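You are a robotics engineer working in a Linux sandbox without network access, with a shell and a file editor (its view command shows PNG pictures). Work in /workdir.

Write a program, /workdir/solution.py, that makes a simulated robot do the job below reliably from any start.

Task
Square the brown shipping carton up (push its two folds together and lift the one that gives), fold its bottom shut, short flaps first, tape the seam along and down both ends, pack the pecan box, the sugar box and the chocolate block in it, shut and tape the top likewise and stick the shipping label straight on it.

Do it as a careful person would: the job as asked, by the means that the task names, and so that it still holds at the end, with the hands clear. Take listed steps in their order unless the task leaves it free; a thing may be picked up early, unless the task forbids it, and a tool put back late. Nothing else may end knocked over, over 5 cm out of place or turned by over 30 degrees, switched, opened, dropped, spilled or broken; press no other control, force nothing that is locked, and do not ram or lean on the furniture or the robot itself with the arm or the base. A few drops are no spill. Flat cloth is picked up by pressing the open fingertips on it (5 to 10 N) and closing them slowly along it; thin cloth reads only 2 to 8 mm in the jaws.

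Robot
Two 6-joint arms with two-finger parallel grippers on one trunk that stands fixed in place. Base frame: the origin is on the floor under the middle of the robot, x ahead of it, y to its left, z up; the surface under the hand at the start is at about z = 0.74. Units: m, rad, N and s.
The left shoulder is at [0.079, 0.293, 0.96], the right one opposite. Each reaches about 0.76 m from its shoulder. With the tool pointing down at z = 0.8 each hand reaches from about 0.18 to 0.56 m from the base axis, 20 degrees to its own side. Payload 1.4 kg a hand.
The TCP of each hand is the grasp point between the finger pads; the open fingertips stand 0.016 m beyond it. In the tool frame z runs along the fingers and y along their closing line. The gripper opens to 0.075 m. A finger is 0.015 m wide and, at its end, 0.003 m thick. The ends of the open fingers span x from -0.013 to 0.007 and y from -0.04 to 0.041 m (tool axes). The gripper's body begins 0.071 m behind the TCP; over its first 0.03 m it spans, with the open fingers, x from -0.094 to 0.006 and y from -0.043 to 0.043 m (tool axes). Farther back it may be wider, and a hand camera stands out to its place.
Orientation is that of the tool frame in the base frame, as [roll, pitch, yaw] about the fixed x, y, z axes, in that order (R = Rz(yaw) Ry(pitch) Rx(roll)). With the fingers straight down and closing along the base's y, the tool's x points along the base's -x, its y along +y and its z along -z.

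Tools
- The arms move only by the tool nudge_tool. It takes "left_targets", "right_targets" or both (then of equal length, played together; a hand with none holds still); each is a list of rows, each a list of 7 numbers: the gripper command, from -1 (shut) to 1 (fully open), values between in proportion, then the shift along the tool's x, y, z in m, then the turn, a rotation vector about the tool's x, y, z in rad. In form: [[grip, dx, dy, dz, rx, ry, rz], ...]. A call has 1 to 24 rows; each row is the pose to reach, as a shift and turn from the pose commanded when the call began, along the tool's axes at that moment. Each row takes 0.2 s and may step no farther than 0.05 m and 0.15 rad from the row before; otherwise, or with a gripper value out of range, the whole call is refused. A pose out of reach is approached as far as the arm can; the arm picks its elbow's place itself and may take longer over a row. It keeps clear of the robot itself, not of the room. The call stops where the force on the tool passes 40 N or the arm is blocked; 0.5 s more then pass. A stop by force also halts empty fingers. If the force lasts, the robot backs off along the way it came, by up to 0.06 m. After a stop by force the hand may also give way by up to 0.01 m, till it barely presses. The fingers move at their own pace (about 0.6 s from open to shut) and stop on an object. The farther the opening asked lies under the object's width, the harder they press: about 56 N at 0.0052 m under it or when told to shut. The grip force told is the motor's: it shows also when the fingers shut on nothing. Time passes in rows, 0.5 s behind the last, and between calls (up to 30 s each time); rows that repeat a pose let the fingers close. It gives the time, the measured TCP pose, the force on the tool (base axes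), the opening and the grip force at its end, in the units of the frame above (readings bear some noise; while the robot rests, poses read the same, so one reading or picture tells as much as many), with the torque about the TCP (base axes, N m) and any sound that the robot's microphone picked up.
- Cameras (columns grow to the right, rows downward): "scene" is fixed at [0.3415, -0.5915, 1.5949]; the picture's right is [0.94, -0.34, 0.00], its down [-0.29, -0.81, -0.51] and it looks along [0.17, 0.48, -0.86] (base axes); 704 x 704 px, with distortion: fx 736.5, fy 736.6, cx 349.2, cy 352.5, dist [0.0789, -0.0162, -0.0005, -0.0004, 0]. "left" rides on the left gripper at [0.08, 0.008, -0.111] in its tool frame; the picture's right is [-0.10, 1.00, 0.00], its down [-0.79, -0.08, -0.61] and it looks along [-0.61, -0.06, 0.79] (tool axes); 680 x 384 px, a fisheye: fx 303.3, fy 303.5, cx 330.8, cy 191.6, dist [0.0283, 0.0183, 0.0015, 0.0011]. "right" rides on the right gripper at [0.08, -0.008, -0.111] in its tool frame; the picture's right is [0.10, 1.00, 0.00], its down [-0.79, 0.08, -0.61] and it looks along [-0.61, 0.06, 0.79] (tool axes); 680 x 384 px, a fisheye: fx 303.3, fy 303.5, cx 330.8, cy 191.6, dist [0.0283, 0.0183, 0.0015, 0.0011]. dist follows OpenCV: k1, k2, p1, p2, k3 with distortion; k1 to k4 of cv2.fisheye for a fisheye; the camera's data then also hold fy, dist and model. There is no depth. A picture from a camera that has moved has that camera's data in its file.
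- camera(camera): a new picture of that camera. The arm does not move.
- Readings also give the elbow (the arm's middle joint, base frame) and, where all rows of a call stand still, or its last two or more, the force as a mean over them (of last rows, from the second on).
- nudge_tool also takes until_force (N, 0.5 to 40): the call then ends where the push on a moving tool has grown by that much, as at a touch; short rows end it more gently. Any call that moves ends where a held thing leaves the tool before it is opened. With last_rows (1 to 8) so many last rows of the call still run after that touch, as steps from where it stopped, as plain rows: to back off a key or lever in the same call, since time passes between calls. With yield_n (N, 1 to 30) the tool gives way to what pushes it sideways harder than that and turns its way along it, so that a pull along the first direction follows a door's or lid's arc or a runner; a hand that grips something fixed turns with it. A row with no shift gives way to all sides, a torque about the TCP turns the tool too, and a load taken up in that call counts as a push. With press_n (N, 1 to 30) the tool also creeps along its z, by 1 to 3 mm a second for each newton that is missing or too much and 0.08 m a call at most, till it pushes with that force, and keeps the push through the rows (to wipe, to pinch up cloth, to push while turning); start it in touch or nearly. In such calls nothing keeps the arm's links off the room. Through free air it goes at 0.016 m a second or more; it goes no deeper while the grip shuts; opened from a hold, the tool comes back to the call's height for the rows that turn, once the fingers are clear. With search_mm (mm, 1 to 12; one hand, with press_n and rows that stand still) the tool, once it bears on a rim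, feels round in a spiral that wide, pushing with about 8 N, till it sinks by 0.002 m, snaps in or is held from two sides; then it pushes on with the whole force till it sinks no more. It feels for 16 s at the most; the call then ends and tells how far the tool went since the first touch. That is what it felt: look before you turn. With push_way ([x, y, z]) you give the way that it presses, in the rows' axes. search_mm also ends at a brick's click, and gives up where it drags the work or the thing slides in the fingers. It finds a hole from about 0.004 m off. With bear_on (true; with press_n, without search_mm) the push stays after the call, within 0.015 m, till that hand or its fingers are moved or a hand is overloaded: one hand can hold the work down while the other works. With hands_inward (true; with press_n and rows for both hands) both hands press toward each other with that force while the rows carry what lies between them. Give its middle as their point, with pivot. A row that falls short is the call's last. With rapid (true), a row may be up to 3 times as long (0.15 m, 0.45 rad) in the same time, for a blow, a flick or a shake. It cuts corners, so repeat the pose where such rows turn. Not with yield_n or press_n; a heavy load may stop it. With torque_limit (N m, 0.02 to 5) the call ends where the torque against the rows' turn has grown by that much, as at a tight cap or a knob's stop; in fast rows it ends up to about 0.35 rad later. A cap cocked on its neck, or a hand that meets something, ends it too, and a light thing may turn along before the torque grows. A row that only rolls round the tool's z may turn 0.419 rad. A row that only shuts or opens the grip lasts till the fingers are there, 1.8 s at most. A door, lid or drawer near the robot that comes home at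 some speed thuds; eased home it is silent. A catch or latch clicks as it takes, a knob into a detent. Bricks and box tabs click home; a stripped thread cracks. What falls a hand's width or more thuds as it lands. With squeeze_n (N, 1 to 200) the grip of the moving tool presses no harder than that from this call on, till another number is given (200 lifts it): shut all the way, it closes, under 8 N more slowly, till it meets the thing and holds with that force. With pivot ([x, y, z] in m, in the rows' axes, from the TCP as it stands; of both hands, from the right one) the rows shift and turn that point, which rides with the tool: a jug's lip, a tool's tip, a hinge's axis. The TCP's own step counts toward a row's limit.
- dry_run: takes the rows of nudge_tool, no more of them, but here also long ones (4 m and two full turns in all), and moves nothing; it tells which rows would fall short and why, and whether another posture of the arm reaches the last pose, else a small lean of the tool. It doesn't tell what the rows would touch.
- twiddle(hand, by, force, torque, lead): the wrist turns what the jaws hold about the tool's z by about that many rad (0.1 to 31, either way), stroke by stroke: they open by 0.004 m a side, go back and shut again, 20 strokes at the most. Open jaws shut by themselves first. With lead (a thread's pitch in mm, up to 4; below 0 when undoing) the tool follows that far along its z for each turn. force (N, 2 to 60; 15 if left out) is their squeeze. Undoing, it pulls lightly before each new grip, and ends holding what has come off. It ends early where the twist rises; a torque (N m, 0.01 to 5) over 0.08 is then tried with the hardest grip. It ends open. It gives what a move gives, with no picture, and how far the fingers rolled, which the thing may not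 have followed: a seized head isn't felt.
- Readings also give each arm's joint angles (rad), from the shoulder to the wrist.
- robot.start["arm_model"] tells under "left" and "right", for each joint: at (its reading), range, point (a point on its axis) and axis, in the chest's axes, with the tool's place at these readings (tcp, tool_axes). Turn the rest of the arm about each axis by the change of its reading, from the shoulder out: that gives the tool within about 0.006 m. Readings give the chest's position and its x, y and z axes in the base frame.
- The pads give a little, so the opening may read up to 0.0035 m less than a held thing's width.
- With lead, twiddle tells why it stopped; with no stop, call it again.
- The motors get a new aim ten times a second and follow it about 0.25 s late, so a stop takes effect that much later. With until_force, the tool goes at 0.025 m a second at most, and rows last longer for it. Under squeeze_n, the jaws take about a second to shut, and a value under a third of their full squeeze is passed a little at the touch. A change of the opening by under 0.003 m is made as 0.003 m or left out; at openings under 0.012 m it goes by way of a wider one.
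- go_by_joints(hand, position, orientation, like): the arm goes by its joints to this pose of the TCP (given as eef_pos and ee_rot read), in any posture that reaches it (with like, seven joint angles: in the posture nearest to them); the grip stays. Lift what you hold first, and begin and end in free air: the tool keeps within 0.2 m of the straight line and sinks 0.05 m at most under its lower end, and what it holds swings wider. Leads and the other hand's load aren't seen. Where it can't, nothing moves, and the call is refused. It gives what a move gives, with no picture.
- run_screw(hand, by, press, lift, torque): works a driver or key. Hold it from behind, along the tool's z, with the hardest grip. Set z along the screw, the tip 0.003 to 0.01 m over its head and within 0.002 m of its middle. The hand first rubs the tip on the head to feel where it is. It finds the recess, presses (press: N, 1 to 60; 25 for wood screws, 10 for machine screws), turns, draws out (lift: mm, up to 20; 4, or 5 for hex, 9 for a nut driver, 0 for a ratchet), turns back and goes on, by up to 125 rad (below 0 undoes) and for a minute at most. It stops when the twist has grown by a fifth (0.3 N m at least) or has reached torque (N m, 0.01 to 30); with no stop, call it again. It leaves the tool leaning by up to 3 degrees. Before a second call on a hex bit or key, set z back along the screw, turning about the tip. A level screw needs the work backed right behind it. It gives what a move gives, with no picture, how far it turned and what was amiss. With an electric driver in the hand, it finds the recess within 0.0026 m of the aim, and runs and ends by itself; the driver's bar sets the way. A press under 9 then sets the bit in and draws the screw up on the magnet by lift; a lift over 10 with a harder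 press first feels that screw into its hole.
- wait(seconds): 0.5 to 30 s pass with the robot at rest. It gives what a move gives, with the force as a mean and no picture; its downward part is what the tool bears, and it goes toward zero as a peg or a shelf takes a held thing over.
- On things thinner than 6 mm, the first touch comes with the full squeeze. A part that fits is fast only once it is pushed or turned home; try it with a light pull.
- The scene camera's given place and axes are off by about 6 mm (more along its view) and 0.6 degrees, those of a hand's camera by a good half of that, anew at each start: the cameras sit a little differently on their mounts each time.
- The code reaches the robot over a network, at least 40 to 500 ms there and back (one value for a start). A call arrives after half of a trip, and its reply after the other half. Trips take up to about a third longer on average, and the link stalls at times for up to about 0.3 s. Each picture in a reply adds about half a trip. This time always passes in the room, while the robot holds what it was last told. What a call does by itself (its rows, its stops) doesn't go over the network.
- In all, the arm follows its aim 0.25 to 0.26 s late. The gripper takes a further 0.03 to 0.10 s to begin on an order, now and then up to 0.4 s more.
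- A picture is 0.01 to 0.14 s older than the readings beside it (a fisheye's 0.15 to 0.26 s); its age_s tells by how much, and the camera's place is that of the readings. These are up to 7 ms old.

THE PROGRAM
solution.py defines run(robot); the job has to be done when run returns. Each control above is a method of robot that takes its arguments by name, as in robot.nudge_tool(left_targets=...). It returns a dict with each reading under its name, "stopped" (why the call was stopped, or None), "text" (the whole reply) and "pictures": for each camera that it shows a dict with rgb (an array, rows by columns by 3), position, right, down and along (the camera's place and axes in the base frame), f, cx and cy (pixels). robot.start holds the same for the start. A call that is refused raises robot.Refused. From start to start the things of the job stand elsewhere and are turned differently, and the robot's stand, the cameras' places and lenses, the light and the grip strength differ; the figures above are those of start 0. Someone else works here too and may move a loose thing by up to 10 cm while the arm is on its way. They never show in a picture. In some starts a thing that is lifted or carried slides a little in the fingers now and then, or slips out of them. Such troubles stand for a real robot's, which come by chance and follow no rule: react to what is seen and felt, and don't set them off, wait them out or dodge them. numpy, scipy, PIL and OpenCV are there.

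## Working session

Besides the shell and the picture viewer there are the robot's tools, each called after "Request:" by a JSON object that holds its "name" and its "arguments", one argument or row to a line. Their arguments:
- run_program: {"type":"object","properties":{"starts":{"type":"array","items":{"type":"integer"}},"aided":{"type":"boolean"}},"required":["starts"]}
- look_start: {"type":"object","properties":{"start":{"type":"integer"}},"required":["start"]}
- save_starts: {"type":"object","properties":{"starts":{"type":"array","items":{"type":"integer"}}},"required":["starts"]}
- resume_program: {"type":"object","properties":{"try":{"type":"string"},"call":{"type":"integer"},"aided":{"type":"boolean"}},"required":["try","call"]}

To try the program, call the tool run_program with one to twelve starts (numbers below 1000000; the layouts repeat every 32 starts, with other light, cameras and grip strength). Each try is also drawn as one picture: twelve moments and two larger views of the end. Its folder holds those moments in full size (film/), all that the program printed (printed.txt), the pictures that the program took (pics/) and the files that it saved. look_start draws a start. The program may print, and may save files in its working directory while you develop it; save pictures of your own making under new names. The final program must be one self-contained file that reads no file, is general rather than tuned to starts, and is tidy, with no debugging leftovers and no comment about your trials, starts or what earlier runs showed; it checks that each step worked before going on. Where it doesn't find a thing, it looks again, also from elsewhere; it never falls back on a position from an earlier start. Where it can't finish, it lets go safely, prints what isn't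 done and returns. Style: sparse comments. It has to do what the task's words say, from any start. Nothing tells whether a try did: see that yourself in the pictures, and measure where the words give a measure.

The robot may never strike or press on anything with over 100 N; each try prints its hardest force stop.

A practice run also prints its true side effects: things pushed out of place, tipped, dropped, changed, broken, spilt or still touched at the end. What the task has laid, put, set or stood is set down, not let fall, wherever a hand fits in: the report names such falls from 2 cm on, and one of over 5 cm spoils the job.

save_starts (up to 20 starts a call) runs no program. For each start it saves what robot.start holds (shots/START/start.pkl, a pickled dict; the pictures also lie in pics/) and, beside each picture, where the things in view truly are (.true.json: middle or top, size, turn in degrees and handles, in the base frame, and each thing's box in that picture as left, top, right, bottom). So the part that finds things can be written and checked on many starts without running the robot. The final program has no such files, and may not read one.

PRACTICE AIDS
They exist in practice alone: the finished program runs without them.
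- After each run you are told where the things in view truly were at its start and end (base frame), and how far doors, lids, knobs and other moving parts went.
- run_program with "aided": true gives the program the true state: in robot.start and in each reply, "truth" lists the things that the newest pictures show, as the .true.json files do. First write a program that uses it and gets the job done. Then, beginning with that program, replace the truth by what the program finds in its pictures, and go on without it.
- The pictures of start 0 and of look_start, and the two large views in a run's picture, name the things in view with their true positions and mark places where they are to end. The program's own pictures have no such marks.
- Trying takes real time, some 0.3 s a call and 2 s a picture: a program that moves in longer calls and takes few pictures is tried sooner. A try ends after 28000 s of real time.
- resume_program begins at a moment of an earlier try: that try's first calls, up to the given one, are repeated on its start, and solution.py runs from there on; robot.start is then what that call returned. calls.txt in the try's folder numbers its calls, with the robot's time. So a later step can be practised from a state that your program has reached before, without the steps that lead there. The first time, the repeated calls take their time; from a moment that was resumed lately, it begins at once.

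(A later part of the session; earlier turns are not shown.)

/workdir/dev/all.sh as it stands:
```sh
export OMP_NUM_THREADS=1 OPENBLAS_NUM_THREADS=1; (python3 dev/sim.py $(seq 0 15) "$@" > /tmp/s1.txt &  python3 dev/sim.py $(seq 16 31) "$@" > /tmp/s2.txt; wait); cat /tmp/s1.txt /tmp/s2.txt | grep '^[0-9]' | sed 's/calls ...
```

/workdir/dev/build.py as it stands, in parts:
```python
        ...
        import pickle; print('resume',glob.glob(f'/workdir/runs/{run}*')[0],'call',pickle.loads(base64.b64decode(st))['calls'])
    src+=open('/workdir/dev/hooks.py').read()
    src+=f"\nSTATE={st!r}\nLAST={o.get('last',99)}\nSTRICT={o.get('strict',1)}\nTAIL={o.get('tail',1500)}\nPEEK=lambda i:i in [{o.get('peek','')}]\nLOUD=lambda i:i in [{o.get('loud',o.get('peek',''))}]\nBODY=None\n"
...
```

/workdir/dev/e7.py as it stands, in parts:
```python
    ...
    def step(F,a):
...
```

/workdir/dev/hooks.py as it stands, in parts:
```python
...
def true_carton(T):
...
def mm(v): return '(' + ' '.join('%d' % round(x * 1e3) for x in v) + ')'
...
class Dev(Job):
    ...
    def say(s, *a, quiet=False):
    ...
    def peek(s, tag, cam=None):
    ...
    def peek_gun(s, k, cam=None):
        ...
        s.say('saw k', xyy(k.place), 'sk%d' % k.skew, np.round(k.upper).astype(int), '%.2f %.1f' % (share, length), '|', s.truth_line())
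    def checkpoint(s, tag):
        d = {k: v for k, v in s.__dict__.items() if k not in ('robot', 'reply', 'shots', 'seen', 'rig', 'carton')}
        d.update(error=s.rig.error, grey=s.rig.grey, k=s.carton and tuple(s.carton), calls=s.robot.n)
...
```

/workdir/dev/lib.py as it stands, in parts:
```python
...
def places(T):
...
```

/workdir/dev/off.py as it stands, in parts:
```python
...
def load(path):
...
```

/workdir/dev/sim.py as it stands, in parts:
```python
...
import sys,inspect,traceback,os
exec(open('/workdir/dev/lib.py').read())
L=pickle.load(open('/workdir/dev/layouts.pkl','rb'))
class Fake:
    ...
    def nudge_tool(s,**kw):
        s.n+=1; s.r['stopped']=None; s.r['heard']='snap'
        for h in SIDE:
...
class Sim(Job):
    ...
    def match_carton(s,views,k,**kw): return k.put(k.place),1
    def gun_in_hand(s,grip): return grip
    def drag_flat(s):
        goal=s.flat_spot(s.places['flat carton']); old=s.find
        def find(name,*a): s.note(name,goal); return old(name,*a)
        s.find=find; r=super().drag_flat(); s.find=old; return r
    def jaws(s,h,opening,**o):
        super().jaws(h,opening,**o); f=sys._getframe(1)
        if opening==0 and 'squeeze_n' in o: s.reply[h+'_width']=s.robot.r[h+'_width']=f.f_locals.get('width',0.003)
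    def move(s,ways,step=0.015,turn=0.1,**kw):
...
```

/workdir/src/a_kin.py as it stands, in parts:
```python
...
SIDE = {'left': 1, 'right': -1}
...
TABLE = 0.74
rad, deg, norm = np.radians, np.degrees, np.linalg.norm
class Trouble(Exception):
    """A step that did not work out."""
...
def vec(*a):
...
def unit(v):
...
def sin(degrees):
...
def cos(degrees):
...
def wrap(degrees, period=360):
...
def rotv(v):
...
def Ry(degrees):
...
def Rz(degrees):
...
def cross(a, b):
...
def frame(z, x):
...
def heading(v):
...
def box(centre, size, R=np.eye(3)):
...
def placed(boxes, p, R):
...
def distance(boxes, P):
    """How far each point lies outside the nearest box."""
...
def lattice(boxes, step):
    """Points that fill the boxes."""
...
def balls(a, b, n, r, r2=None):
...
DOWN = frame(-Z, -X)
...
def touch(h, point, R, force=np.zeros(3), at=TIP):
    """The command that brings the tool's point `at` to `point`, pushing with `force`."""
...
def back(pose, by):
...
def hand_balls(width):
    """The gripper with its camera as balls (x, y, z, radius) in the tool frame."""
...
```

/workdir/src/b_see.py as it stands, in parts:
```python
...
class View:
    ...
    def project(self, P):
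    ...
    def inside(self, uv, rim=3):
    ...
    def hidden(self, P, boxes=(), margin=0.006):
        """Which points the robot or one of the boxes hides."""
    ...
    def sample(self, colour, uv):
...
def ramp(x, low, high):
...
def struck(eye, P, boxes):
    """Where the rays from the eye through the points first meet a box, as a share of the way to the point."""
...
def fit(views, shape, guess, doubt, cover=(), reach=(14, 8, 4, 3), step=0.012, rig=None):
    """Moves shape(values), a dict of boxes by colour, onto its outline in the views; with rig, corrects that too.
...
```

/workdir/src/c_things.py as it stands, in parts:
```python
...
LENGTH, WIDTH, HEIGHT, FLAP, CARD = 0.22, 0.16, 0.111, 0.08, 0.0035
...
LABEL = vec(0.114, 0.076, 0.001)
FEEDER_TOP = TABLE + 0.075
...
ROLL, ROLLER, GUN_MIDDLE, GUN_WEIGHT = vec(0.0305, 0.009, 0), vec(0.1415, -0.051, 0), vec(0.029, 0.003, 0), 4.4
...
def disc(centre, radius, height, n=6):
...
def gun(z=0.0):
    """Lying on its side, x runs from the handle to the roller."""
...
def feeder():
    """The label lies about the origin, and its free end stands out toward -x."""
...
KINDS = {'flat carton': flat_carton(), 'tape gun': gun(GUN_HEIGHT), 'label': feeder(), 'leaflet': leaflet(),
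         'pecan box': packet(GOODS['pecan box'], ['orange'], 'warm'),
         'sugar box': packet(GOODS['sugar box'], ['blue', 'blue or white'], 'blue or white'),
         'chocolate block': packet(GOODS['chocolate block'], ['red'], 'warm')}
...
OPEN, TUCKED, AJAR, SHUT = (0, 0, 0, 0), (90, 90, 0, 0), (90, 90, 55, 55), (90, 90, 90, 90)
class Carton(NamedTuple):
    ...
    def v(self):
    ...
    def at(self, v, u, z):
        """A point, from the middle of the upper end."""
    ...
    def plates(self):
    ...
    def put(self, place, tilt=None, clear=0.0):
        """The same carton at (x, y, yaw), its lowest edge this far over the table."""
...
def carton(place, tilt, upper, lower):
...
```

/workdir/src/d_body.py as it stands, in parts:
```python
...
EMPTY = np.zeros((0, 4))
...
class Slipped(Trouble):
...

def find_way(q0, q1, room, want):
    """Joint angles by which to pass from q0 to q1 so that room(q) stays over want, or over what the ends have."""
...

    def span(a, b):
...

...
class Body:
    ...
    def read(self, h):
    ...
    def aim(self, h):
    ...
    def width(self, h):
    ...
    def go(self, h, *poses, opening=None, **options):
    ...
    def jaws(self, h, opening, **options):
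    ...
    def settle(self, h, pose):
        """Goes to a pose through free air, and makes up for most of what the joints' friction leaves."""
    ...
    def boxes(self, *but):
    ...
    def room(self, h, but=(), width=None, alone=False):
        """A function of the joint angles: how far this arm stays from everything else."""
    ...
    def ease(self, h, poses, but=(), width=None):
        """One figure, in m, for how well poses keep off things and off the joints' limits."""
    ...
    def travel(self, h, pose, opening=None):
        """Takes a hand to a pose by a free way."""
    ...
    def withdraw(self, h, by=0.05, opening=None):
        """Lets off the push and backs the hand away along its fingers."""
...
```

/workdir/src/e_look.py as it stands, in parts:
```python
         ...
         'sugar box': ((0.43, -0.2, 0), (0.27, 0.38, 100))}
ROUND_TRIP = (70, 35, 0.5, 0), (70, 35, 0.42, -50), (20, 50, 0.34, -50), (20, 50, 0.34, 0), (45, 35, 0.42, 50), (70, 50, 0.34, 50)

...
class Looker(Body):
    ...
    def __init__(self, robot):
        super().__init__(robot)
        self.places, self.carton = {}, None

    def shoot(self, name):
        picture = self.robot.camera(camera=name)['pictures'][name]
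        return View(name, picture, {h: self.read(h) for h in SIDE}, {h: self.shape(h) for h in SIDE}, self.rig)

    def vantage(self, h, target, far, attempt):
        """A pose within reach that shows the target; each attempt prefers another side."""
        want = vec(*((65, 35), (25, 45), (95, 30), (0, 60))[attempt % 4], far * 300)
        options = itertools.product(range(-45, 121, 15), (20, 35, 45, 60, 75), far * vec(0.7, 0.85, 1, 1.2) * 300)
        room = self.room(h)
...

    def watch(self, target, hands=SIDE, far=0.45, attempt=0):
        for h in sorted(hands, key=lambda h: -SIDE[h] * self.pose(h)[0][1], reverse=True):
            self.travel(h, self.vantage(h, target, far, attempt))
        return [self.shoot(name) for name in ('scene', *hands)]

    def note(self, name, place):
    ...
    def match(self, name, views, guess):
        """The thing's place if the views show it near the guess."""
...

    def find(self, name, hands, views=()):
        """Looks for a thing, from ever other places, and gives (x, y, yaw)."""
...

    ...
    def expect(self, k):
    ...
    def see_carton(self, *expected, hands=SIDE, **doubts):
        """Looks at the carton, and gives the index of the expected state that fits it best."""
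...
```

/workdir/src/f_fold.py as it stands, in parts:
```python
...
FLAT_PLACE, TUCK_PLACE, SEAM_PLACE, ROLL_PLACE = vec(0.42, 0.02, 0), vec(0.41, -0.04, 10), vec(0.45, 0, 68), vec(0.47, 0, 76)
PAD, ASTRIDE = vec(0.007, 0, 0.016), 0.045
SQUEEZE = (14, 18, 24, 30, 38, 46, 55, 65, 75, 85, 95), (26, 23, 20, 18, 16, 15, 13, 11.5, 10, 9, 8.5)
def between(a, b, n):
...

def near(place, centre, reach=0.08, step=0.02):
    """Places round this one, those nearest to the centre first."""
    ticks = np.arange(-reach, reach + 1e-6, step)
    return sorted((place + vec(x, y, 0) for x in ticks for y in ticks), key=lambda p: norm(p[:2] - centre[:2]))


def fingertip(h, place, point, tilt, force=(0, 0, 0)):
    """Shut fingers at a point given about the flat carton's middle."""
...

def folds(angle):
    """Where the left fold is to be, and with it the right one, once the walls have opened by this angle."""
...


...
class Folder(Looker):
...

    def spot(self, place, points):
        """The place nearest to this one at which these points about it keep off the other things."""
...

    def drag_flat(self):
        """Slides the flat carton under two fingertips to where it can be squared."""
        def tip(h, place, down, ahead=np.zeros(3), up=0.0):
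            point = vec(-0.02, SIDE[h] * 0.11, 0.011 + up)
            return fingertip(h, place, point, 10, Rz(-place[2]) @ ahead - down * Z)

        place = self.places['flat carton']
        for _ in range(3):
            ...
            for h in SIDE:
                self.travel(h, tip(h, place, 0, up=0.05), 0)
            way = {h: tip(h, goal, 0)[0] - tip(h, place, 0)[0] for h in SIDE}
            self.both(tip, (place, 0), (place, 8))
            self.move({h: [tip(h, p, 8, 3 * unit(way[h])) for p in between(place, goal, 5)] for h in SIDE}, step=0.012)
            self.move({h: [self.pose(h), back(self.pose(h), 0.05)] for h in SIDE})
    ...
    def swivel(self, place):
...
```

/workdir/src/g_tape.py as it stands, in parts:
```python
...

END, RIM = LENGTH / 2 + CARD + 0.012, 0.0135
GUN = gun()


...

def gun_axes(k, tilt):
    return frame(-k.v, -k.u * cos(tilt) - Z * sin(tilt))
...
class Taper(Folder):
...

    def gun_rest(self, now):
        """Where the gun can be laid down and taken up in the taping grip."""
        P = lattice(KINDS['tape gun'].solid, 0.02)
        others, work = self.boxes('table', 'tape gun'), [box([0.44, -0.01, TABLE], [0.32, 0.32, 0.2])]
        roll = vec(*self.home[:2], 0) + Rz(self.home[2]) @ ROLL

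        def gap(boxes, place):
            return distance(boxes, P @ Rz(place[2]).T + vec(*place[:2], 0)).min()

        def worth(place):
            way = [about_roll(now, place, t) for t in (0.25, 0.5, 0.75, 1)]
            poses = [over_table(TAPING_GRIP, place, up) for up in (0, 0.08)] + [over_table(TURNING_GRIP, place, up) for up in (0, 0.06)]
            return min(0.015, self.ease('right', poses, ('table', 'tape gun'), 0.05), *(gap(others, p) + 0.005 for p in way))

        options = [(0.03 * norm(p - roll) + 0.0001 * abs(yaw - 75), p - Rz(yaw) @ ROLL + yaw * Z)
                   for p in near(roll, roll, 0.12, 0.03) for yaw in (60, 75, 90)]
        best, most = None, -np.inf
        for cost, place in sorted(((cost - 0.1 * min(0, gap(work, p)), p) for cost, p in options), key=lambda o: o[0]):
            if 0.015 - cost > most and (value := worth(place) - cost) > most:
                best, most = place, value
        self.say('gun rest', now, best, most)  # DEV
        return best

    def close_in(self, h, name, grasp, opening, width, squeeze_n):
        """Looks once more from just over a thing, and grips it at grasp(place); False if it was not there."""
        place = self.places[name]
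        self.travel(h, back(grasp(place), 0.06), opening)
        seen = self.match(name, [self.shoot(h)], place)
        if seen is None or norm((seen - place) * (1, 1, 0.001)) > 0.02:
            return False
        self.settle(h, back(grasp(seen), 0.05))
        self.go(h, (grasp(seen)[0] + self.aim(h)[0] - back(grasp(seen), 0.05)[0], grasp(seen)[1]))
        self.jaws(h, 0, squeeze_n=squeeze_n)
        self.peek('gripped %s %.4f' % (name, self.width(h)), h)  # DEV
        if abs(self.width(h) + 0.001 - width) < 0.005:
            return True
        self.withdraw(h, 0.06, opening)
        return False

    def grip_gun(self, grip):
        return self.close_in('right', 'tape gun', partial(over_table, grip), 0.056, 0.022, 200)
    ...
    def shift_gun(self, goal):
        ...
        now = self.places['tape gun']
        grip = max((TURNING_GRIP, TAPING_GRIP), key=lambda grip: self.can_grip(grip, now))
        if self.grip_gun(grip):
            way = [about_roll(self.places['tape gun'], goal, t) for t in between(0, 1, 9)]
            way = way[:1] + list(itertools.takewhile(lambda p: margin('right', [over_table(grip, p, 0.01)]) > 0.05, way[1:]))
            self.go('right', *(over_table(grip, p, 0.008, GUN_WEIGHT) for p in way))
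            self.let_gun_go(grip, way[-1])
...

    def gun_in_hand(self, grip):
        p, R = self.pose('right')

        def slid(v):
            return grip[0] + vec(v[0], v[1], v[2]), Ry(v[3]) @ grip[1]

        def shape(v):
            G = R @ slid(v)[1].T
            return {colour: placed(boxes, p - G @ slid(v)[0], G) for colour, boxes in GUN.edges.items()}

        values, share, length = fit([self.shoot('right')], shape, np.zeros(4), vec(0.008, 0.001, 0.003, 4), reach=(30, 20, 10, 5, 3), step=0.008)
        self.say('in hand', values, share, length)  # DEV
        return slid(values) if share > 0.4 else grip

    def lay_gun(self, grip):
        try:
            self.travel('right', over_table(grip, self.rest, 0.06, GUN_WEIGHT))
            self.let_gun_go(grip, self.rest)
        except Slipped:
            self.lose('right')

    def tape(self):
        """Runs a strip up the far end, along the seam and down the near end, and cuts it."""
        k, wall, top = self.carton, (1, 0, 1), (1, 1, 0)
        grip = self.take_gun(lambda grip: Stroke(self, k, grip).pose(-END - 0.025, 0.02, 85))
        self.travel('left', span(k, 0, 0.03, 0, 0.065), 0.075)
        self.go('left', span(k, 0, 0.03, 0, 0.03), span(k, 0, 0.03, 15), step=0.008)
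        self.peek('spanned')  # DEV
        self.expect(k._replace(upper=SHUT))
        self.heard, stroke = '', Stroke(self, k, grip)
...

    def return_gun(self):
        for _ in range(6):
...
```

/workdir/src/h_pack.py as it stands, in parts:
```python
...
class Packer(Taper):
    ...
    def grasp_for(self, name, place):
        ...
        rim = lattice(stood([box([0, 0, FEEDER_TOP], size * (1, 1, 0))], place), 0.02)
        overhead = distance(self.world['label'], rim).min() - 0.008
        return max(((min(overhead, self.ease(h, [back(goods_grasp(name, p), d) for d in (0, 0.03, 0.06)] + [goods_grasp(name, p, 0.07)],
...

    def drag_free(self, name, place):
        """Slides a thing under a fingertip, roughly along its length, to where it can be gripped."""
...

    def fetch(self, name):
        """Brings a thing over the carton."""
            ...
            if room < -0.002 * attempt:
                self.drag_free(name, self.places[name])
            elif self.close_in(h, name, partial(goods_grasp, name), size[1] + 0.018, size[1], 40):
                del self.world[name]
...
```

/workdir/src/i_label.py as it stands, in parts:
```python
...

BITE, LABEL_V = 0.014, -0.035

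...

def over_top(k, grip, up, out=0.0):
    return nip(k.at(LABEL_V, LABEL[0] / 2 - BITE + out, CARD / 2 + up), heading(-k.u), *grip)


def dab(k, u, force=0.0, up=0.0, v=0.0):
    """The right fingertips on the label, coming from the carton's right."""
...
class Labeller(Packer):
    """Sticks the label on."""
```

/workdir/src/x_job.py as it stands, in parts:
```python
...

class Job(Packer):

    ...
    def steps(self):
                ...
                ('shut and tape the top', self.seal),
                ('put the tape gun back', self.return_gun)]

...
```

```bash
cd /workdir; python3 - <<'E'
import re
def sub(f,a,b,n=1):
    p='/workdir/'+f; s=open(p).read(); assert s.count(a)>=1,(f,a); assert n==0 or s.count(a)==n,(f,a,s.count(a)); open(p,'w').write(s.replace(a,b))
# generic chooser
sub('src/d_body.py','''def find_way(q0''','''def choose(options, cost, worth, enough):
    """The option of the most worth less cost; worth counts up to enough."""
    best, most = None, -np.inf
    for option in sorted(options, key=cost):
        if enough - cost(option) <= most:
            break
        if (value := min(enough, worth(option)) - cost(option)) > most:
            best, most = option, value
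    choose.most = most  # DEV
    return best


def find_way(q0''')
sub('src/f_fold.py','''def near(place, centre, reach=0.08, step=0.02):
    """Places round this one, those nearest to the centre first."""
    ticks = np.arange(-reach, reach + 1e-6, step)
    return sorted((place + vec(x, y, 0) for x in ticks for y in ticks), key=lambda p: norm(p[:2] - centre[:2]))
''','''def near(place, reach, step, turns=(0,)):
    """Places round this one."""
    ticks = np.arange(-reach, reach + 1e-6, step)
    return [place + shift for shift in itertools.product(ticks, ticks, turns)]
''')
s=open('/workdir/src/f_fold.py').read()
a=s.index('    def spot(self'); b=s.index('    def drag_flat')
s=s[:a]+'''    def gap(self, P, place, *but):
        """How far points about a place stay from the things on the table."""
        return distance(self.boxes('table', *but), P @ Rz(place[2]).T + vec(*place[:2], 0)).min()

    def carton_spot(self, place):
        """The place nearest to this one with room for the carton to turn."""
        return choose(near(place, 0.06, 0.01), lambda p: norm((p - place) * (1.5, 1, 0)) / 8,
                      lambda p: self.gap(RING, p, 'carton', 'flat carton'), 0.015)

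    def flat_spot(self, now):
        """Where to square the carton: near the usual place, with room for it and for both hands."""
        P = lattice(KINDS['flat carton'].solid, 0.02)

        def worth(place):
            gaps = [self.gap(P, p, 'flat carton') for p in between(place, now, 5)]
            if gaps[0] < 0 and place is not now:
                return -1
            steps = [squeeze(place, 0, 0, 0.02), squeeze(place, 0, 0, 0.02, 0.06), *(squeeze(place, a, 12) for a in (30, 60, 95)),
                     {h: pressing(h, place, 8) for h in SIDE}]
            hands = min(self.ease(h, [step[h] for step in steps], ('table', 'flat carton'), 0) for h in SIDE)
            return min(hands, 0.007 + gaps[0], 0.012 + min(gaps))

        return choose([now, *near(FLAT_PLACE, 0.1, 0.02, (0, -10, 10, -20, 20))],
                      lambda p: 0.04 * norm((p - FLAT_PLACE) * (1.5, 1, 0.004)) - 0.001 * (p is now), worth, 0.012)

'''+s[b:]
s=s.replace('''        def tip(h, place, down, ahead=np.zeros(3), up=0.0):
            point = vec(-0.02, SIDE[h] * 0.11, 0.011 + up)
            return fingertip(h, place, point, 10, Rz(-place[2]) @ ahead - down * Z)

''','').replace('tip(h, place, 0, up=0.05)','pressing(h, place, 0, up=0.05)').replace("way = {h: tip(h, goal, 0)[0] - tip(h, place, 0)[0] for h in SIDE}","way = {h: pressing(h, goal, 0)[0] - pressing(h, place, 0)[0] for h in SIDE}").replace('self.both(tip, (place, 0)','self.both(pressing, (place, 0)').replace('[tip(h, p, 8, 3','[pressing(h, p, 8, 3')
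s=s.replace('''def folds(angle):''','''def pressing(h, place, down, ahead=np.zeros(3), up=0.0):
    """A fingertip on this hand's half of the flat carton."""
    return fingertip(h, place, vec(0.01, SIDE[h] * 0.11, 0.011 + up), 10, Rz(-place[2]) @ ahead - down * Z)


def folds(angle):''')
s=s.replace("PAD, ASTRIDE =","RING = np.array([vec(0.14 * cos(a), 0.14 * sin(a), z) for a in range(0, 360, 10) for z in (TABLE + 0.01, FEEDER_TOP)])\nPAD, ASTRIDE =")
open('/workdir/src/f_fold.py','w').write(s)

# looking
sub('src/e_look.py',"{h: self.shape(h) for h in SIDE}, self.rig)","{h: hand_balls(self.width(h)) for h in SIDE}, self.rig)")
sub('src/e_look.py','''    def vantage(self, h, target, far, attempt):
        """A pose within reach that shows the target; each attempt prefers another side."""
        want = vec(*((65, 35), (25, 45), (95, 30), (0, 60))[attempt % 4], far * 300)
''','''    def vantage(self, h, target, far, side):
        """A pose within reach that shows the target, as nearly as may be from this (bearing, rise)."""
        want = vec(*side, far * 300)
''')
sub('src/e_look.py',"self.vantage(h, target, far, attempt))\n        return [self.shoot(name) for name in ('scene', *hands)]","self.vantage(h, target, far, SIDES[attempt % 4]))\n        self.views = [self.shoot(name) for name in ('scene', *hands)]\n        return self.views")
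sub('src/e_look.py',"ROUND_TRIP =","SIDES = (65, 35), (25, 45), (95, 30), (0, 60)\nROUND_TRIP =")
sub('src/e_look.py',"self.places, self.carton = {}, None","self.places, self.carton, self.views = {}, None, []")
sub('src/e_look.py','''    def find(self, name, hands''','''    def still_there(self, name, *cameras):
        place = self.places[name]
        seen = self.match(name, [self.shoot(camera) for camera in cameras], place)
        return seen is not None and norm((seen - place) * (1, 1, 0.001)) < 0.02

    def find(self, name, hands''')
sub('src/b_see.py',"    'card':","    'tint': lambda warm, red, light: ramp(warm, 0, 1),\n    'plain': lambda warm, red, light: ramp(-warm, -0.13, -0.03),\n    'card':")
sub('dev/hooks.py',"('robot', 'reply', 'shots', 'seen', 'rig', 'carton')","('robot', 'reply', 'shots', 'seen', 'rig', 'carton', 'views')")

# taping
s=open('/workdir/src/g_tape.py').read()
a=s.index('    def gun_rest('); b=s.index('    def grip_gun')
s=s[:a]+'''    def gun_rest(self, now):
        """Where the gun can be laid down and taken up in the taping grip."""
        P, work = lattice(KINDS['tape gun'].solid, 0.02), [box([0.44, -0.01, TABLE], [0.32, 0.32, 0.2])]
        roll = vec(*self.home[:2], 0) + Rz(self.home[2]) @ ROLL

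        def cost(place):
            intrusion = min(0, distance(work, P @ Rz(place[2]).T + vec(*place[:2], 0)).min())
            return 0.03 * norm((place + Rz(place[2]) @ ROLL - roll)[:2]) + 0.0001 * abs(place[2] - 75) - 0.1 * intrusion

        def worth(place):
            gaps = [self.gap(P, about_roll(now, place, t), 'tape gun') + 0.005 for t in (0.25, 0.5, 0.75, 1)]
            return min(self.can_grip(TAPING_GRIP, place), self.can_grip(TURNING_GRIP, place), *gaps)

        return choose([p - Rz(p[2]) @ ROLL for p in near(roll, 0.12, 0.03, (60, 75, 90))], cost, worth, 0.015)

    def close_in(self, h, name, grasp, opening, width, squeeze_n):
        """Looks once more from just over a thing, and grips it at grasp(place); False if it was not there."""
        self.travel(h, back(grasp(self.places[name]), 0.06), opening)
        if not self.still_there(name, h):
            return False
        pose = grasp(self.places[name])
        self.settle(h, back(pose, 0.05))
        self.go(h, (pose[0] + self.aim(h)[0] - back(pose, 0.05)[0], pose[1]))
        self.jaws(h, 0, squeeze_n=squeeze_n)
        self.peek('gripped %s %.4f' % (name, self.width(h)), h)  # DEV
        if abs(self.width(h) + 0.001 - width) < 0.005:
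            return True
        self.withdraw(h, 0.06, opening)
        return False

    def drag(self, h, name, top, force, turns, room):
        """Slides a thing under a fingertip, in one of the directions, to where room(place) is good."""
        place, P = self.places[name], lattice(KINDS[name].solid, 0.02)

        def worth(shift):
            return min(room(place + shift), *(self.gap(P, place + t * shift, name) + 0.012 - 0.008 * t for t in (0.3, 0.6, 1)))

        shift = choose([Rz(place[2] + turn) @ X * far for turn in turns for far in (0.03, 0.05, 0.07, 0.1)], lambda shift: 0.02 * norm(shift), worth, 0.012)
        start = vec(*place[:2], TABLE) + Rz(place[2]) @ top

        def way(R):
            return [touch(h, start + 0.04 * Z, R), touch(h, start, R, -force * Z), touch(h, start + shift, R, force * (0.43 * unit(shift) - Z)),
                    touch(h, start + shift, R), touch(h, start + shift + 0.04 * Z, R)]

        poses = max((way(Rz(yaw) @ Ry(-pitch) @ DOWN) for yaw in range(-120, 121, 30) for pitch in (0, 15, 30, 45)),
                    key=lambda poses: self.ease(h, poses, (name, 'table'), 0))
        self.say('drag', name, shift, choose.most, self.ease(h, poses, (name, 'table'), 0))  # DEV
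        self.travel(h, poses[0], 0)
        if self.still_there(name, h):
            self.go(h, *poses[1:], step=0.01)
            self.note(name, place + shift)

'''+s[b:]
s=s.replace('''        grip = max((TURNING_GRIP, TAPING_GRIP), key=lambda grip: self.can_grip(grip, now))
        if self.grip_gun(grip):''','''        grip = max((TURNING_GRIP, TAPING_GRIP), key=lambda grip: self.can_grip(grip, now))
        if self.can_grip(grip, now) < -0.003:
            self.drag('right', 'tape gun', ROLL + 0.055 * Z, 13, range(0, 360, 30),
                      lambda place: max(self.can_grip(grip, place) for grip in (TURNING_GRIP, TAPING_GRIP)))
        elif self.grip_gun(grip):''')
a=s.index('    def gun_in_hand('); b=s.index('    def lay_gun')
s=s[:a]+'''    def gun_in_hand(self, grip):
        p, R = self.pose('right')

        def slid(v):
            return grip[0] + v[:3], Ry(v[3]) @ grip[1]

        def shape(v):
            G = R @ slid(v)[1].T
            return {colour: placed(boxes, p - G @ slid(v)[0], G) for colour, boxes in GUN_FACE.items()}

        values, share, _ = fit([self.shoot('right')], shape, np.zeros(4), vec(0.008, 0.002, 0.003, 4), reach=(60, 40, 20, 10, 5, 3), step=0.004)
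        self.say('in hand', values, share, _)  # DEV
        return slid(values) if share > 0.5 else grip

    def sight_roller(self, k, grip):
        """The carton as it stands to the roller, by the camera of the hand that holds the flaps."""
        (p, R), view = self.pose('right'), self.shoot('left')
        roller = p + R @ grip[1].T @ (ROLLER - grip[0])

        def moved(v):
            return k._replace(c=k.c + v[:3], R=k.R @ rotv(v[3:]))

        values, share, _ = fit([view], lambda v: {'warm': moved(v).plates()}, np.zeros(6), np.repeat([0.008, 0.03], 3), reach=(30, 20, 12, 6, 3), step=0.008)
        aside, found, _ = fit([view], lambda v: {'orange': [box(roller + v[0] * k.v, [0.048, 0.024, 0.024], k.R)]}, [0], [0.015], reach=(30, 15, 6, 3), step=0.005)
        off = moved(values).R.T @ (roller + aside[0] * k.v - moved(values).c) - k.R.T @ (roller - k.c)
        self.say('sighted', off, aside, share, found)  # DEV
        return k._replace(c=k.c - k.R @ np.clip(off * (0.8, 0, 0.6), -0.02, 0.02)) if share > 0.55 and found > 0.35 else k

'''+s[b:]
s=s.replace("GUN = gun()\n","GUN_FACE = {'red': disc(ROLL + 0.0245 * Z, 0.037, 0.002, 12), 'warm': disc(ROLL, 0.054, 0.048, 12)}\n")
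a=s.index('    def tape(self'); b=s.index('    def return_gun')
s=s[:a]+'''    def start_strip(self, stroke):
        """Presses the tape onto the far end and rolls it up to the edge; it rips off the roll once it has taken."""
        for force in (6, 9, 12):
            for off in (0.02, 0.015):
                stroke.to(-END - off, -0.046, 85)
            self.heard = ''
            for z, along, up in ((-0.046, 2, 0.3), (-0.046, force, 0.3), (-0.03, force, 0.7)):
                stroke.to(-END, z, 85, along, up, WALL)
                if along > 2 and up < 0.5: self.peek_gun(stroke.k)  # DEV
            if 'rip' in self.heard:
                for z, along in ((-0.012, force), (-0.005, 1)):
                    stroke.to(-END, z, 85, along, 0.7, WALL)
                return force
            stroke.to(-END - 0.02, -0.03, 85)
        return None

    def run_strip(self, stroke, force):
        """Rolls the tape along the seam, while the left hand makes way and holds its flap, and down the near end."""
        k = stroke.k
        stroke.to(-END, RIM + 0.009, 85, 0.3, 0.7, ACROSS)
        if stroke.to(-0.103, RIM + 0.006, 85, 0.7, 0.5)[1] < -0.11:
            stroke.to(-0.1, RIM + 0.012, 85, 0.7, 0.5)
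        for u, down in ((-0.103, 2), (-0.103, force), (-0.09, force)):
            stroke.to(u, RIM, 85, 0.6, -down, TOP)
        self.go('left', span(k, 0, 0.04, 0, 0.015))
        self.go('left', span(k, 0.05, 0.06, 0, 0.03), opening=0)
        self.go('left', steady(k, 0, 0.02), steady(k, 15))
        for u in between(-0.07, 0.1, 6):
            stroke.to(u, RIM, np.interp(u, [-0.095, 0.1], [80, 42]), 0.7, -force, TOP)
        self.peek_gun(k)  # DEV
        stroke.to(0.11, RIM, 40, 0.7, -1, TOP)
        stroke.to(END + 0.01, RIM, 40, 0.7, -0.3, ACROSS)
        stroke.to(END + 0.008, -0.012, 40, 0.5, -0.7)
        for z, along in ((-0.012, 2), (-0.012, 6), (-0.03, 6), (-0.05, 6)):
            stroke.to(END, z, 40, -along, -0.6, WALL)
        self.peek_gun(k)  # DEV

    def cut_strip(self, stroke):
        self.heard = ''
        for tilt in range(45, 76, 5):
            stroke.to(END - 0.004, -0.05, tilt, -4, -0.5, WALL)
            if 'snap' in self.heard:
                break
        for u, z in ((END + 0.02, -0.05), (END + 0.04, -0.04), (END + 0.04, 0.05)):
            stroke.to(u, z, tilt)

    def tape(self):
        """Runs a strip up the far end, along the seam and down the near end, and cuts it."""
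        k = self.carton
        grip = self.take_gun(lambda grip: Stroke(self, k, grip).pose(*POISED))
        self.travel('left', span(k, 0, 0.03, 0, 0.065), 0.075)
        self.go('left', span(k, 0, 0.03, 0, 0.03), span(k, 0, 0.03, 15), step=0.008)
        self.peek('spanned')  # DEV
        stroke = Stroke(self, k, grip)
        stroke.to(*POISED)
        stroke.k = self.sight_roller(k._replace(upper=SHUT), grip)
        force = self.start_strip(stroke)
        if force:
            self.run_strip(stroke, force)
            self.cut_strip(stroke)
            self.expect(k._replace(upper=SHUT))
        else:
            stroke.to(*POISED)
        self.lay_gun(grip)
        self.go('left', steady(k, 0, 0.05) if force else span(k, 0, 0.03, 0, 0.065))

    def taped(self):
        """Whether the last pictures show tape all along the seam and down the near end."""
        k, seen = self.carton, []
        spots = [(u, CARD / 2) for u in between(-0.1, 0.1, 9)] + [(LENGTH / 2 + CARD, z) for z in (-0.012, -0.025)]
        P = np.array([k.at(v, u, z) for v in (-0.06, 0.06, -0.005, 0.005) for u, z in spots])
        for view in self.views:
            uv = view.project(P)
            shown = view.inside(uv) & ~view.hidden(P) & (struck(view.p, P, [box(k.c, [WIDTH, LENGTH, HEIGHT - CARD], k.R)]) > 1)
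            card, seam = np.where(shown, view.sample('tint', uv), np.nan).reshape(2, -1)
            if np.isfinite(card).any():
                seen.append(seam - np.nanmedian(card))
        tint = np.fmax.reduce(seen, initial=np.nan)
        self.say('taped', (np.nan_to_num(tint, nan=9.99) * 100).round().astype(int))  # DEV
        return (tint < 0.03).sum() < 2 and (tint > 0.03).sum() > 3

    def seam_spot(self):
        """Where the carton is to stand for taping."""
        def worth(place):
            k = self.carton.put(place)
            stroke = Stroke(self, k, TAPING_GRIP)
            poses = [stroke.pose(*step) for step in (POISED, (-END - 0.02, -0.046, 85), (END, -0.05, 40), (END + 0.04, -0.04, 55))]
            far_side = lattice([box([0, -0.2, k.at(0, 0, 0.055)[2]], [0.06, 0.12, 0.11])], 0.03)
            return min(self.gap(np.vstack([RING, far_side]), place, 'carton'), self.ease('right', poses, ('carton', 'table', 'tape gun'), 0.022) + 0.005,
                       self.ease('left', [astride(k), span(k, 0, 0.03, 15), steady(k, 15)], ('carton', 'table'), ASTRIDE) + 0.005)

        return choose(near(SEAM_PLACE, 0.06, 0.01, (0, -8, 8, -16, 16)), lambda p: norm((p - SEAM_PLACE) * (1.5, 1, 0.002)) / 8, worth, 0.015)

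    def seal(self):
        if min(self.carton.upper[2:]) < 40:
            self.swivel(self.seam_spot())
            self.checkpoint('swivelled')  # DEV
            self.fold_long()
        self.checkpoint('held')  # DEV
        self.tape()
        self.see_carton(self.carton, flaps=(1, 1, 10, 10))
        if not self.taped():
            self.expect(self.carton._replace(upper=AJAR))
            raise Trouble('the tape does not cover the seam')
        self.expect(self.carton._replace(upper=SHUT))

'''+s[b:]
s=s.replace("END, RIM = LENGTH / 2 + CARD + 0.012, 0.0135\n","END, RIM = LENGTH / 2 + CARD + 0.012, 0.0135\nPOISED, WALL, TOP, ACROSS = (-END - 0.025, 0.02, 85), (1, 0, 1), (1, 1, 0), (1, 0, 0)\n")
s=s.replace('''def gun_axes(k, tilt):''','''def steady(k, force, off=0.0):
    """The left fingers on their flap, beside the tape's way."""
    return shove(k, 'left', 90, 0.025, force, off, u=0.02, tilt=40)


def gun_axes(k, tilt):''')
open('/workdir/src/g_tape.py','w').write(s)

s=open('/workdir/src/h_pack.py').read()
a=s.index('    def drag_free('); b=s.index('    def fetch(')
s=s[:a]+s[b:]
s=s.replace("                self.drag_free(name, self.places[name])\n","""                self.drag(h, name, size[2] * Z, 7, (-35, -15, 0, 15, 35, 145, 165, 180, 195, 215),
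                          lambda place: min(place[0] - min(0.36, self.nearest), self.grasp_for(name, place)[0]))
""")
s=s.replace("distance(self.world['label'], rim)","distance(self.world['label'], rim)")
open('/workdir/src/h_pack.py','w').write(s)

s=open('/workdir/src/i_label.py').read()
s=s.replace("BITE, LABEL_V = 0.014, -0.035","BITE, LABEL_V = 0.014, -0.037")
s=s.replace('''def over_top(k, grip, up, out=0.0):
    return nip(k.at(LABEL_V, LABEL[0] / 2 - BITE + out, CARD / 2 + up), heading(-k.u), *grip)
''','''def over_top(k, grip, up, out=0.0, shift=np.zeros(3)):
    """The left hand at the label's place on the carton, shifted by (v, u, yaw)."""
    along = k.R @ Rz(shift[2]) @ -Y
    return nip(k.at(LABEL_V + shift[0], shift[1], CARD / 2 + up) - along * (LABEL[0] / 2 - BITE + out), heading(along), *grip)
''')
s=s.replace('''def dab(k, u, force=0.0, up=0.0, v=0.0):''','''def dab(k, v, u, force=0.0, up=0.0):''')
s=s.replace('''    """Sticks the label on."""
''','''    """Sticks the label on."""

    def take_label(self):
        """Pinches the label's free end and lifts it off the feeder; gives the grip."""
        k = self.carton
        for _ in range(4):
            self.find('label', ['left'])
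            self.travel('left', self.vantage('left', vec(*self.places['label'][:2], FEEDER_TOP), 0.25, SIDES[1]))
            if not self.still_there('label', 'left'):
                continue
            place = self.places['label']
            feeder, self.world['label'] = self.world['label'], self.world['label'][:1]

            def worth(grip):
                poses = [at_feeder(place, grip, *step) for step in ((0.04, 0.006), (0, 0), (0.05, 0.11))]
                poses += [over_top(k, grip, up, out, turn * Z) for up, out, turn in ((0.1, -0.02, 0), (0.005, 0, -8), (0.005, 0, 8), (0.05, 0.08, 0))]
                return self.ease('left', poses, ('carton',), 0.02)

            grip = choose(itertools.product((30, 38), (0, -15, 15, -30), (-1, 1)), lambda g: 0.0003 * (g[0] - 30 + abs(g[1])), worth, 0.01)
            self.say('nip', grip, choose.most)  # DEV
            self.world['label'] = feeder
            self.travel('left', at_feeder(place, grip, 0.04, 0.006), 0.032)
            if self.still_there('label', 'left', 'scene'):
                self.world['label'] = feeder[:1]
                self.settle('left', at_feeder(place, grip, 0, -0.001))
                self.jaws('left', 0, squeeze_n=200)
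                self.go('left', *(at_feeder(place, grip, *step) for step in ((0.005, 0.01), (0.015, 0.03), (0.04, 0.05), (0.05, 0.11))), step=0.012)
                return grip
        raise Trouble('the label cannot be picked up')

    def see_label(self, guess=np.zeros(3)):
        """How far the label on the carton lies off its place, as (v, u, yaw); None if it isn't seen there."""
        k, views = self.carton, [self.shoot(name) for name in ('right', 'scene')]

        def whole(v):
            return k._replace(c=k.c + v[:3], R=k.R @ Rz(v[3]))

        values, _, _ = fit(views, lambda v: {'warm': whole(v).plates()}, np.zeros(4), vec(0.006, 0.006, 0.004, 3), reach=(14, 8, 5, 3), step=0.008)
        s = whole(values)

        def shape(v):
            return {'plain': placed([box(-0.009 * X, LABEL - 0.018 * X)], s.at(LABEL_V + v[0], v[1], CARD), s.R @ Rz(v[2] - 90))}

        off, share, length = fit(views, shape, guess, vec(0.015, 0.015, 8), reach=(24, 14, 8, 4, 3), step=0.006)
        self.log_label(off, share, length, values)  # DEV
        return off if share > 0.5 and share * length > 0.1 else None

    def press_label(self, spots):
        k = self.carton
        self.travel('right', dab(k, *spots[0], up=0.04), 0)
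        self.go('right', *(dab(k, *spot, *step) for spot in spots for step in ((0, 0.012), (0, 0), (6, 0), (6.1, 0), (0, 0.012))),
                dab(k, *spots[-1], up=0.04), step=0.01)

    def label(self):
        """Lays the label on the carton, turns it straight while it still slides, and dabs it down."""
        grip, k, shift = self.take_label(), self.carton, np.zeros(3)
        self.load['left'] = balls([0, 0, 0.02], [0, 0, 0.1], 4, 0.045)
        self.travel('left', over_top(k, grip, 0.1, -0.02))
        self.load['left'] = EMPTY
        self.travel('right', self.vantage('right', k.at(LABEL_V, -0.01, 0), 0.26, (95, 55)), 0.075)
        self.go('left', *(over_top(k, grip, *step) for step in ((0.06, -0.02), (0.03, -0.006), (0.006, 0))), step=0.008)
        for _ in range(5):
            off = self.see_label()
            if off is None:
                raise Trouble('the label has not come onto the carton')
            if norm(off / (0.005, 0.012, 1.5)) < 1:
                break
            shift = np.clip(shift - 0.8 * off, -vec(0.03, 0.03, 15), vec(0.03, 0.03, 15))
            self.go('left', over_top(k, grip, 0.018, 0, shift), over_top(k, grip, 0.006, 0, shift), step=0.005)
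        self.checkpoint('laid')  # DEV
        self.press_label([(off[0], off[1] + u) for u in (-0.045, -0.022, 0)])
        self.go('left', over_top(k, grip, 0.009, 0, shift), opening=0.012)
        self.go('left', over_top(k, grip, 0.009, 0.03, shift), over_top(k, grip, 0.05, 0.08, shift), step=0.008)
        self.travel('left', self.vantage('left', k.c, 0.45, SIDES[0]))
        self.press_label([(off[0] + v, off[1] + u) for u in (0, -0.022, -0.045, 0.022, 0.045) for v in (0, -0.026, 0.026)])
        self.travel('right', self.vantage('right', k.at(LABEL_V, 0, 0), 0.3, (95, 55)), 0.075)
        off = self.see_label(off)
        if off is None or abs(off[2]) > 5:
            print('The label does not lie straight.')
''')
open('/workdir/src/i_label.py','w').write(s)
sub('src/x_job.py',"class Job(Packer)","class Job(Labeller)")
sub('src/x_job.py',"""('put the tape gun back', self.return_gun)]""","""('stick the label on', self.label),
                ('put the tape gun back', self.return_gun)]""")
sub('dev/hooks.py',"    def checkpoint(s, tag):","""    def log_label(s, off, share, length, values):
        t, K, k, T = s.seen.get('shipping label'), true_carton(s.seen), s.carton, ''
        if t and K:
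            u = K[1][:, 0] * np.sign(K[1][:, 0] @ k.u); kt = k._replace(c=K[0], R=frame(Z, cross(u, Z)))
            T = 'true %s y%.1f t%d %s' % (mm(kt.R.T @ (vec(*t['centre']) - kt.at(LABEL_V, 0, 0))), wrap(t['yaw'] - heading(kt.v), 180), t['tilt'], t['foot_top_z'])
        s.say('label', mm(off[:2]), '%.1f %.2f %.1f' % (off[2], share, length), T)
    def checkpoint(s, tag):""")
sub('dev/sim.py',"    def gun_in_hand(s,grip): return grip\n","""    def gun_in_hand(s,grip): return grip
    def sight_roller(s,k,grip): return k
    def taped(s): return True
    def see_label(s,*a): return np.zeros(3)
    def tip(s,h,*a):
        return s.carton.at(SIDE[h]*0.03,0,0) if sys._getframe(1).f_code.co_name in('fold','<genexpr>') else super().tip(h,*a)
""")
sub('dev/sim.py',"s.r['heard']='snap'","s.r['heard']='rip snap'")
sub('dev/sim.py',"f.f_locals.get('width',0.003)","f.f_locals.get('width',0.003*(s.stage<11))")
E
python3 dev/sim.py 27 loud=1 | cut -c1-400; time bash dev/all.sh
```

```text
    flat [ 0.425  0.02  -0.   ] -> [0.4 0.  0. ]
    flat [0.4 0.  0. ] -> [0.4 0.  0. ]
    fetch pecan box -0.012 [  0.436   0.316 267.   ]
    drag pecan box [-0.026  0.042  0.   ] 0.011 0.023
    fetch pecan box 0.015 [  0.41    0.358 267.   ]
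    down [-0.    -0.    -0.006]
    fetch sugar box 0.035 [  0.275  -0.273 255.   ]
    down [-0.     0.    -0.006]
    fetch chocolate block 0.044 [  0.29   0.36 -92.  ]
    down [-0.    -0.    -0.006]
    nip (30, 0, 1) 0.01
27 calls 377 rows 2574 pics 88 10s 
8 calls 45 rows 255 pics 9 8s  FAIL[1] the right hand cannot reach [ 0.5  -0.06  0.86] @square:181 go:134 move:54 rows:106
26 [10]run_strip arms -5; [10]cut_strip arms -7
real	2m58.135s
user	5m40.598s
sys	0m0.161s
```

```bash
cd /workdir; python3 dev/build.py peek=4,6,7,8,10,11 loud=99 strict=0 tail=350
```

```text
(no output)
```

Request:
{"name": "run_program", "arguments": {
  "starts": [0,1,2,3,4,5,6,7,9,10],
  "aided": true
}}

```text
start 0: the program ran to its end; ended at 246 s after 151 calls; force stops 0; side effects: none; picture: runs/082_start0/film.png
truly, at the start (base frame, m): brown shipping carton middle [0.506, -0.044, 0.742], turned -66.0 degrees; pecan box middle [0.476, 0.215, 0.762], turned -82.0 degrees; brown shipping carton inside top [0.461, -0.064, 0.823], turned -66.0 degrees; sugar box middle [0.34, -0.37, 0.762], turned -104.0 degrees; chocolate block middle [0.361, 0.226, 0.753], turned -29.0 degrees; shipping label middle [0.593, 0.241, 0.815], turned -57.0 degrees; brown shipping carton left bottom flap middle [0.41, -0.054, 0.748], turned to 0.0 degrees (shut 90.0, open 0.0); brown shipping carton front bottom flap middle [0.418, -0.083, 0.742], turned to 0.0 degrees (shut 90.0, open 0.0); brown shipping carton back bottom flap middle [0.483, -0.229, 0.751], turned to 0.0 degrees (shut 90.0, open 0.0); brown shipping carton left wall middle [0.494, -0.016, 0.748], turned to 2.0 degrees (shut 90.0, open 0.0); brown shipping carton right bottom flap middle [0.499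, -0.255, 0.745], turned to -0.0 degrees (shut 90.0, open 0.0); label feeder middle [0.615, 0.255, 0.777], turned -57.0 degrees; brown shipping carton back wall middle [0.571, -0.19, 0.751], turned to 178.0 degrees (shut 90.0, open 0.0); brown shipping carton left top flap middle [0.579, 0.021, 0.748], turned to 0.0 degrees (shut 90.0, open 0.0); brown shipping carton right wall middle [0.584, -0.217, 0.745], turned to 2.0 degrees (shut 90.0, open 0.0); brown shipping carton front top flap middle [0.594, -0.004, 0.742], turned to 0.0 degrees (shut 90.0, open 0.0)
truly, at the end (base frame, m): brown shipping carton middle [0.407, -0.076, 0.742], turned -91.0 degrees; pecan box middle [0.476, 0.215, 0.762], turned -82.0 degrees; brown shipping carton inside top [0.358, -0.076, 0.823], turned -91.0 degrees; sugar box middle [0.338, -0.395, 0.762], turned -96.0 degrees; chocolate block middle [0.361, 0.226, 0.753], turned -29.0 degrees; shipping label middle [0.593, 0.241, 0.815], turned -57.0 degrees; brown shipping carton back bottom flap middle [0.309, -0.235, 0.751], turned to 0.0 degrees (shut 90.0, open 0.0); brown shipping carton right bottom flap middle [0.312, -0.265, 0.745], turned to 0.0 degrees (shut 90.0, open 0.0); brown shipping carton left bottom flap middle [0.315, -0.045, 0.748], turned to 0.0 degrees (shut 90.0, open 0.0); brown shipping carton front bottom flap middle [0.311, -0.075, 0.742], turned to 0.1 degrees (shut 90.0, open 0.0); brown shipping carton back wall middle [0.405, -0.236, 0.751], turned to 178.0 degrees (shut 90.0, open 0.0); brown shipping carton right wall middle [0.405, -0.267, 0.745], turned to 2.0 degrees (shut 90.0, open 0.0); brown shipping carton left wall middle [0.408, -0.046, 0.748], turned to 2.0 degrees (shut 90.0, open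 0.0); brown shipping carton left top flap middle [0.5, -0.047, 0.748], turned to 0.0 degrees (shut 90.0, open 0.0); brown shipping carton right top flap middle [0.497, -0.268, 0.745], turned to 0.0 degrees (shut 90.0, open 0.0); brown shipping carton back top flap middle [0.501, -0.237, 0.751], turned to 0.0 degrees (shut 90.0, open 0.0)
truly, parts that move: brown shipping carton left bottom flap turns from 90 (shut) to 0 (open) degrees: 0 at the start, 0 to 0 on the way, 0 at the end; brown shipping carton front bottom flap turns from 90 (shut) to 0 (open) degrees: 0 at the start, 0 to 0.1 on the way, 0.1 at the end; brown shipping carton back bottom flap turns from 90 (shut) to 0 (open) degrees: 0 at the start, 0 to 0 on the way, 0 at the end; brown shipping carton left wall turns from 90 (shut) to 0 (open) degrees: 2 at the start, 2 to 8.1 on the way, 2 at the end; brown shipping carton right bottom flap turns from 90 (shut) to 0 (open) degrees: -0 at the start, -0 to -0 on the way, 0 at the end; brown shipping carton back wall turns from 90 (shut) to 0 (open) degrees: 178 at the start, 171.9 to 178 on the way, 178 at the end; brown shipping carton left top flap turns from 90 (shut) to 0 (open) degrees: 0 at the start, 0 to 0 on the way, 0 at the end; brown shipping carton right wall turns from 90 (shut) to 0 (open) degrees: 2 at the start, 2 to 8.1 on the way, 2 at the end
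                                                                                                                                                                                                                                                                                                                                                                                                                                                                                                                                                                                                                                                                                                                                                                                                                                                                                                                                                                                                                                                                                                                                                                                                                                                                                                                                                                                                                                                                                                                                                                                                                                                                                                                                                                                                                                                                                                                                                                                                                                                                                                                                                                                                                                                                                                  
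[0]
[1]
FAIL square the carton up: stopped in row 1 (left hand): the arm was blocked (hand on something outside); the commanded pose is now the measured one
FAIL square the carton up: the carton is not square
FAIL square the carton up: the carton is not square
calls 151 time 246 real 384

start 1: the program ran to its end; ended at 207 s after 119 calls; force stops 0; side effects: none; picture: runs/082_start1/film.png
truly, at the start (base frame, m): pecan box middle [0.453, 0.21, 0.762], turned -87.0 degrees; brown shipping carton inside top [0.425, 0.0, 0.823], turned -90.0 degrees; sugar box middle [0.365, -0.35, 0.762], turned -92.0 degrees; chocolate block middle [0.348, 0.23, 0.753], turned 180.0 degrees; shipping label middle [0.568, 0.21, 0.815], turned -90.0 degrees; brown shipping carton back bottom flap middle [0.379, -0.16, 0.751], turned to 0.0 degrees (shut 90.0, open 0.0); brown shipping carton front bottom flap middle [0.379, 0.0, 0.742], turned to 0.0 degrees (shut 90.0, open 0.0); brown shipping carton right bottom flap middle [0.383, -0.19, 0.745], turned to -0.0 degrees (shut 90.0, open 0.0); brown shipping carton left bottom flap middle [0.383, 0.03, 0.748], turned to 0.0 degrees (shut 90.0, open 0.0); brown shipping carton back wall middle [0.475, -0.16, 0.751], turned to 178.0 degrees (shut 90.0, open 0.0); brown shipping carton right wall middle [0.475, -0.19, 0.745], turned to 2.0 degrees (shut 90.0, open 0.0); brown shipping carton left wall middle [0.475, 0.03, 0.748], turned to 2.0 degrees (shut 90.0, open 0.0); brown shipping carton back top flap middle [0.571, -0.16, 0.751], turned to 0.0 degrees (shut 90.0, open 0.0); brown shipping carton front top flap middle [0.571, 0.0, 0.742], turned to 0.0 degrees (shut 90.0, open 0.0); brown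 shipping carton right top flap middle [0.567, -0.19, 0.745], turned to -0.0 degrees (shut 90.0, open 0.0); brown shipping carton left top flap middle [0.567, 0.03, 0.748], turned to 0.0 degrees (shut 90.0, open 0.0)
truly, at the end (base frame, m): brown shipping carton middle [0.407, -0.013, 0.742], turned -80.0 degrees; pecan box middle [0.453, 0.21, 0.762], turned -87.0 degrees; brown shipping carton inside top [0.358, -0.021, 0.823], turned -80.0 degrees; sugar box middle [0.365, -0.35, 0.762], turned -92.0 degrees; chocolate block middle [0.348, 0.23, 0.753], turned 180.0 degrees; shipping label middle [0.568, 0.21, 0.815], turned -90.0 degrees; brown shipping carton back bottom flap middle [0.339, -0.186, 0.751], turned to 0.1 degrees (shut 90.0, open 0.0); brown shipping carton right bottom flap middle [0.348, -0.215, 0.745], turned to 0.0 degrees (shut 90.0, open 0.0); brown shipping carton left bottom flap middle [0.311, 0.002, 0.748], turned to 0.1 degrees (shut 90.0, open 0.0); brown shipping carton back wall middle [0.434, -0.17, 0.751], turned to 178.0 degrees (shut 90.0, open 0.0); brown shipping carton right wall middle [0.439, -0.2, 0.745], turned to 2.0 degrees (shut 90.0, open 0.0); brown shipping carton front bottom flap middle [0.312, -0.029, 0.742], turned to 0.1 degrees (shut 90.0, open 0.0); brown shipping carton left wall middle [0.402, 0.017, 0.748], turned to 2.0 degrees (shut 90.0, open 0.0)
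truly, parts that move: brown shipping carton back bottom flap turns from 90 (shut) to 0 (open) degrees: 0 at the start, 0 to 0.1 on the way, 0.1 at the end; brown shipping carton front bottom flap turns from 90 (shut) to 0 (open) degrees: 0 at the start, 0 to 0.1 on the way, 0.1 at the end; brown shipping carton right bottom flap turns from 90 (shut) to 0 (open) degrees: -0 at the start, -0 to -0 on the way, 0 at the end; brown shipping carton left bottom flap turns from 90 (shut) to 0 (open) degrees: 0 at the start, 0 to 0.1 on the way, 0.1 at the end; brown shipping carton back wall turns from 90 (shut) to 0 (open) degrees: 178 at the start, 170.7 to 178 on the way, 178 at the end; brown shipping carton right wall turns from 90 (shut) to 0 (open) degrees: 2 at the start, 2 to 9.3 on the way, 2 at the end; brown shipping carton left wall turns from 90 (shut) to 0 (open) degrees: 2 at the start, 2 to 9.3 on the way, 2 at the end; brown shipping carton back top flap turns from 90 (shut) to 0 (open) degrees: 0 at the start, 0 to 0.1 on the way, 0.1 at the end
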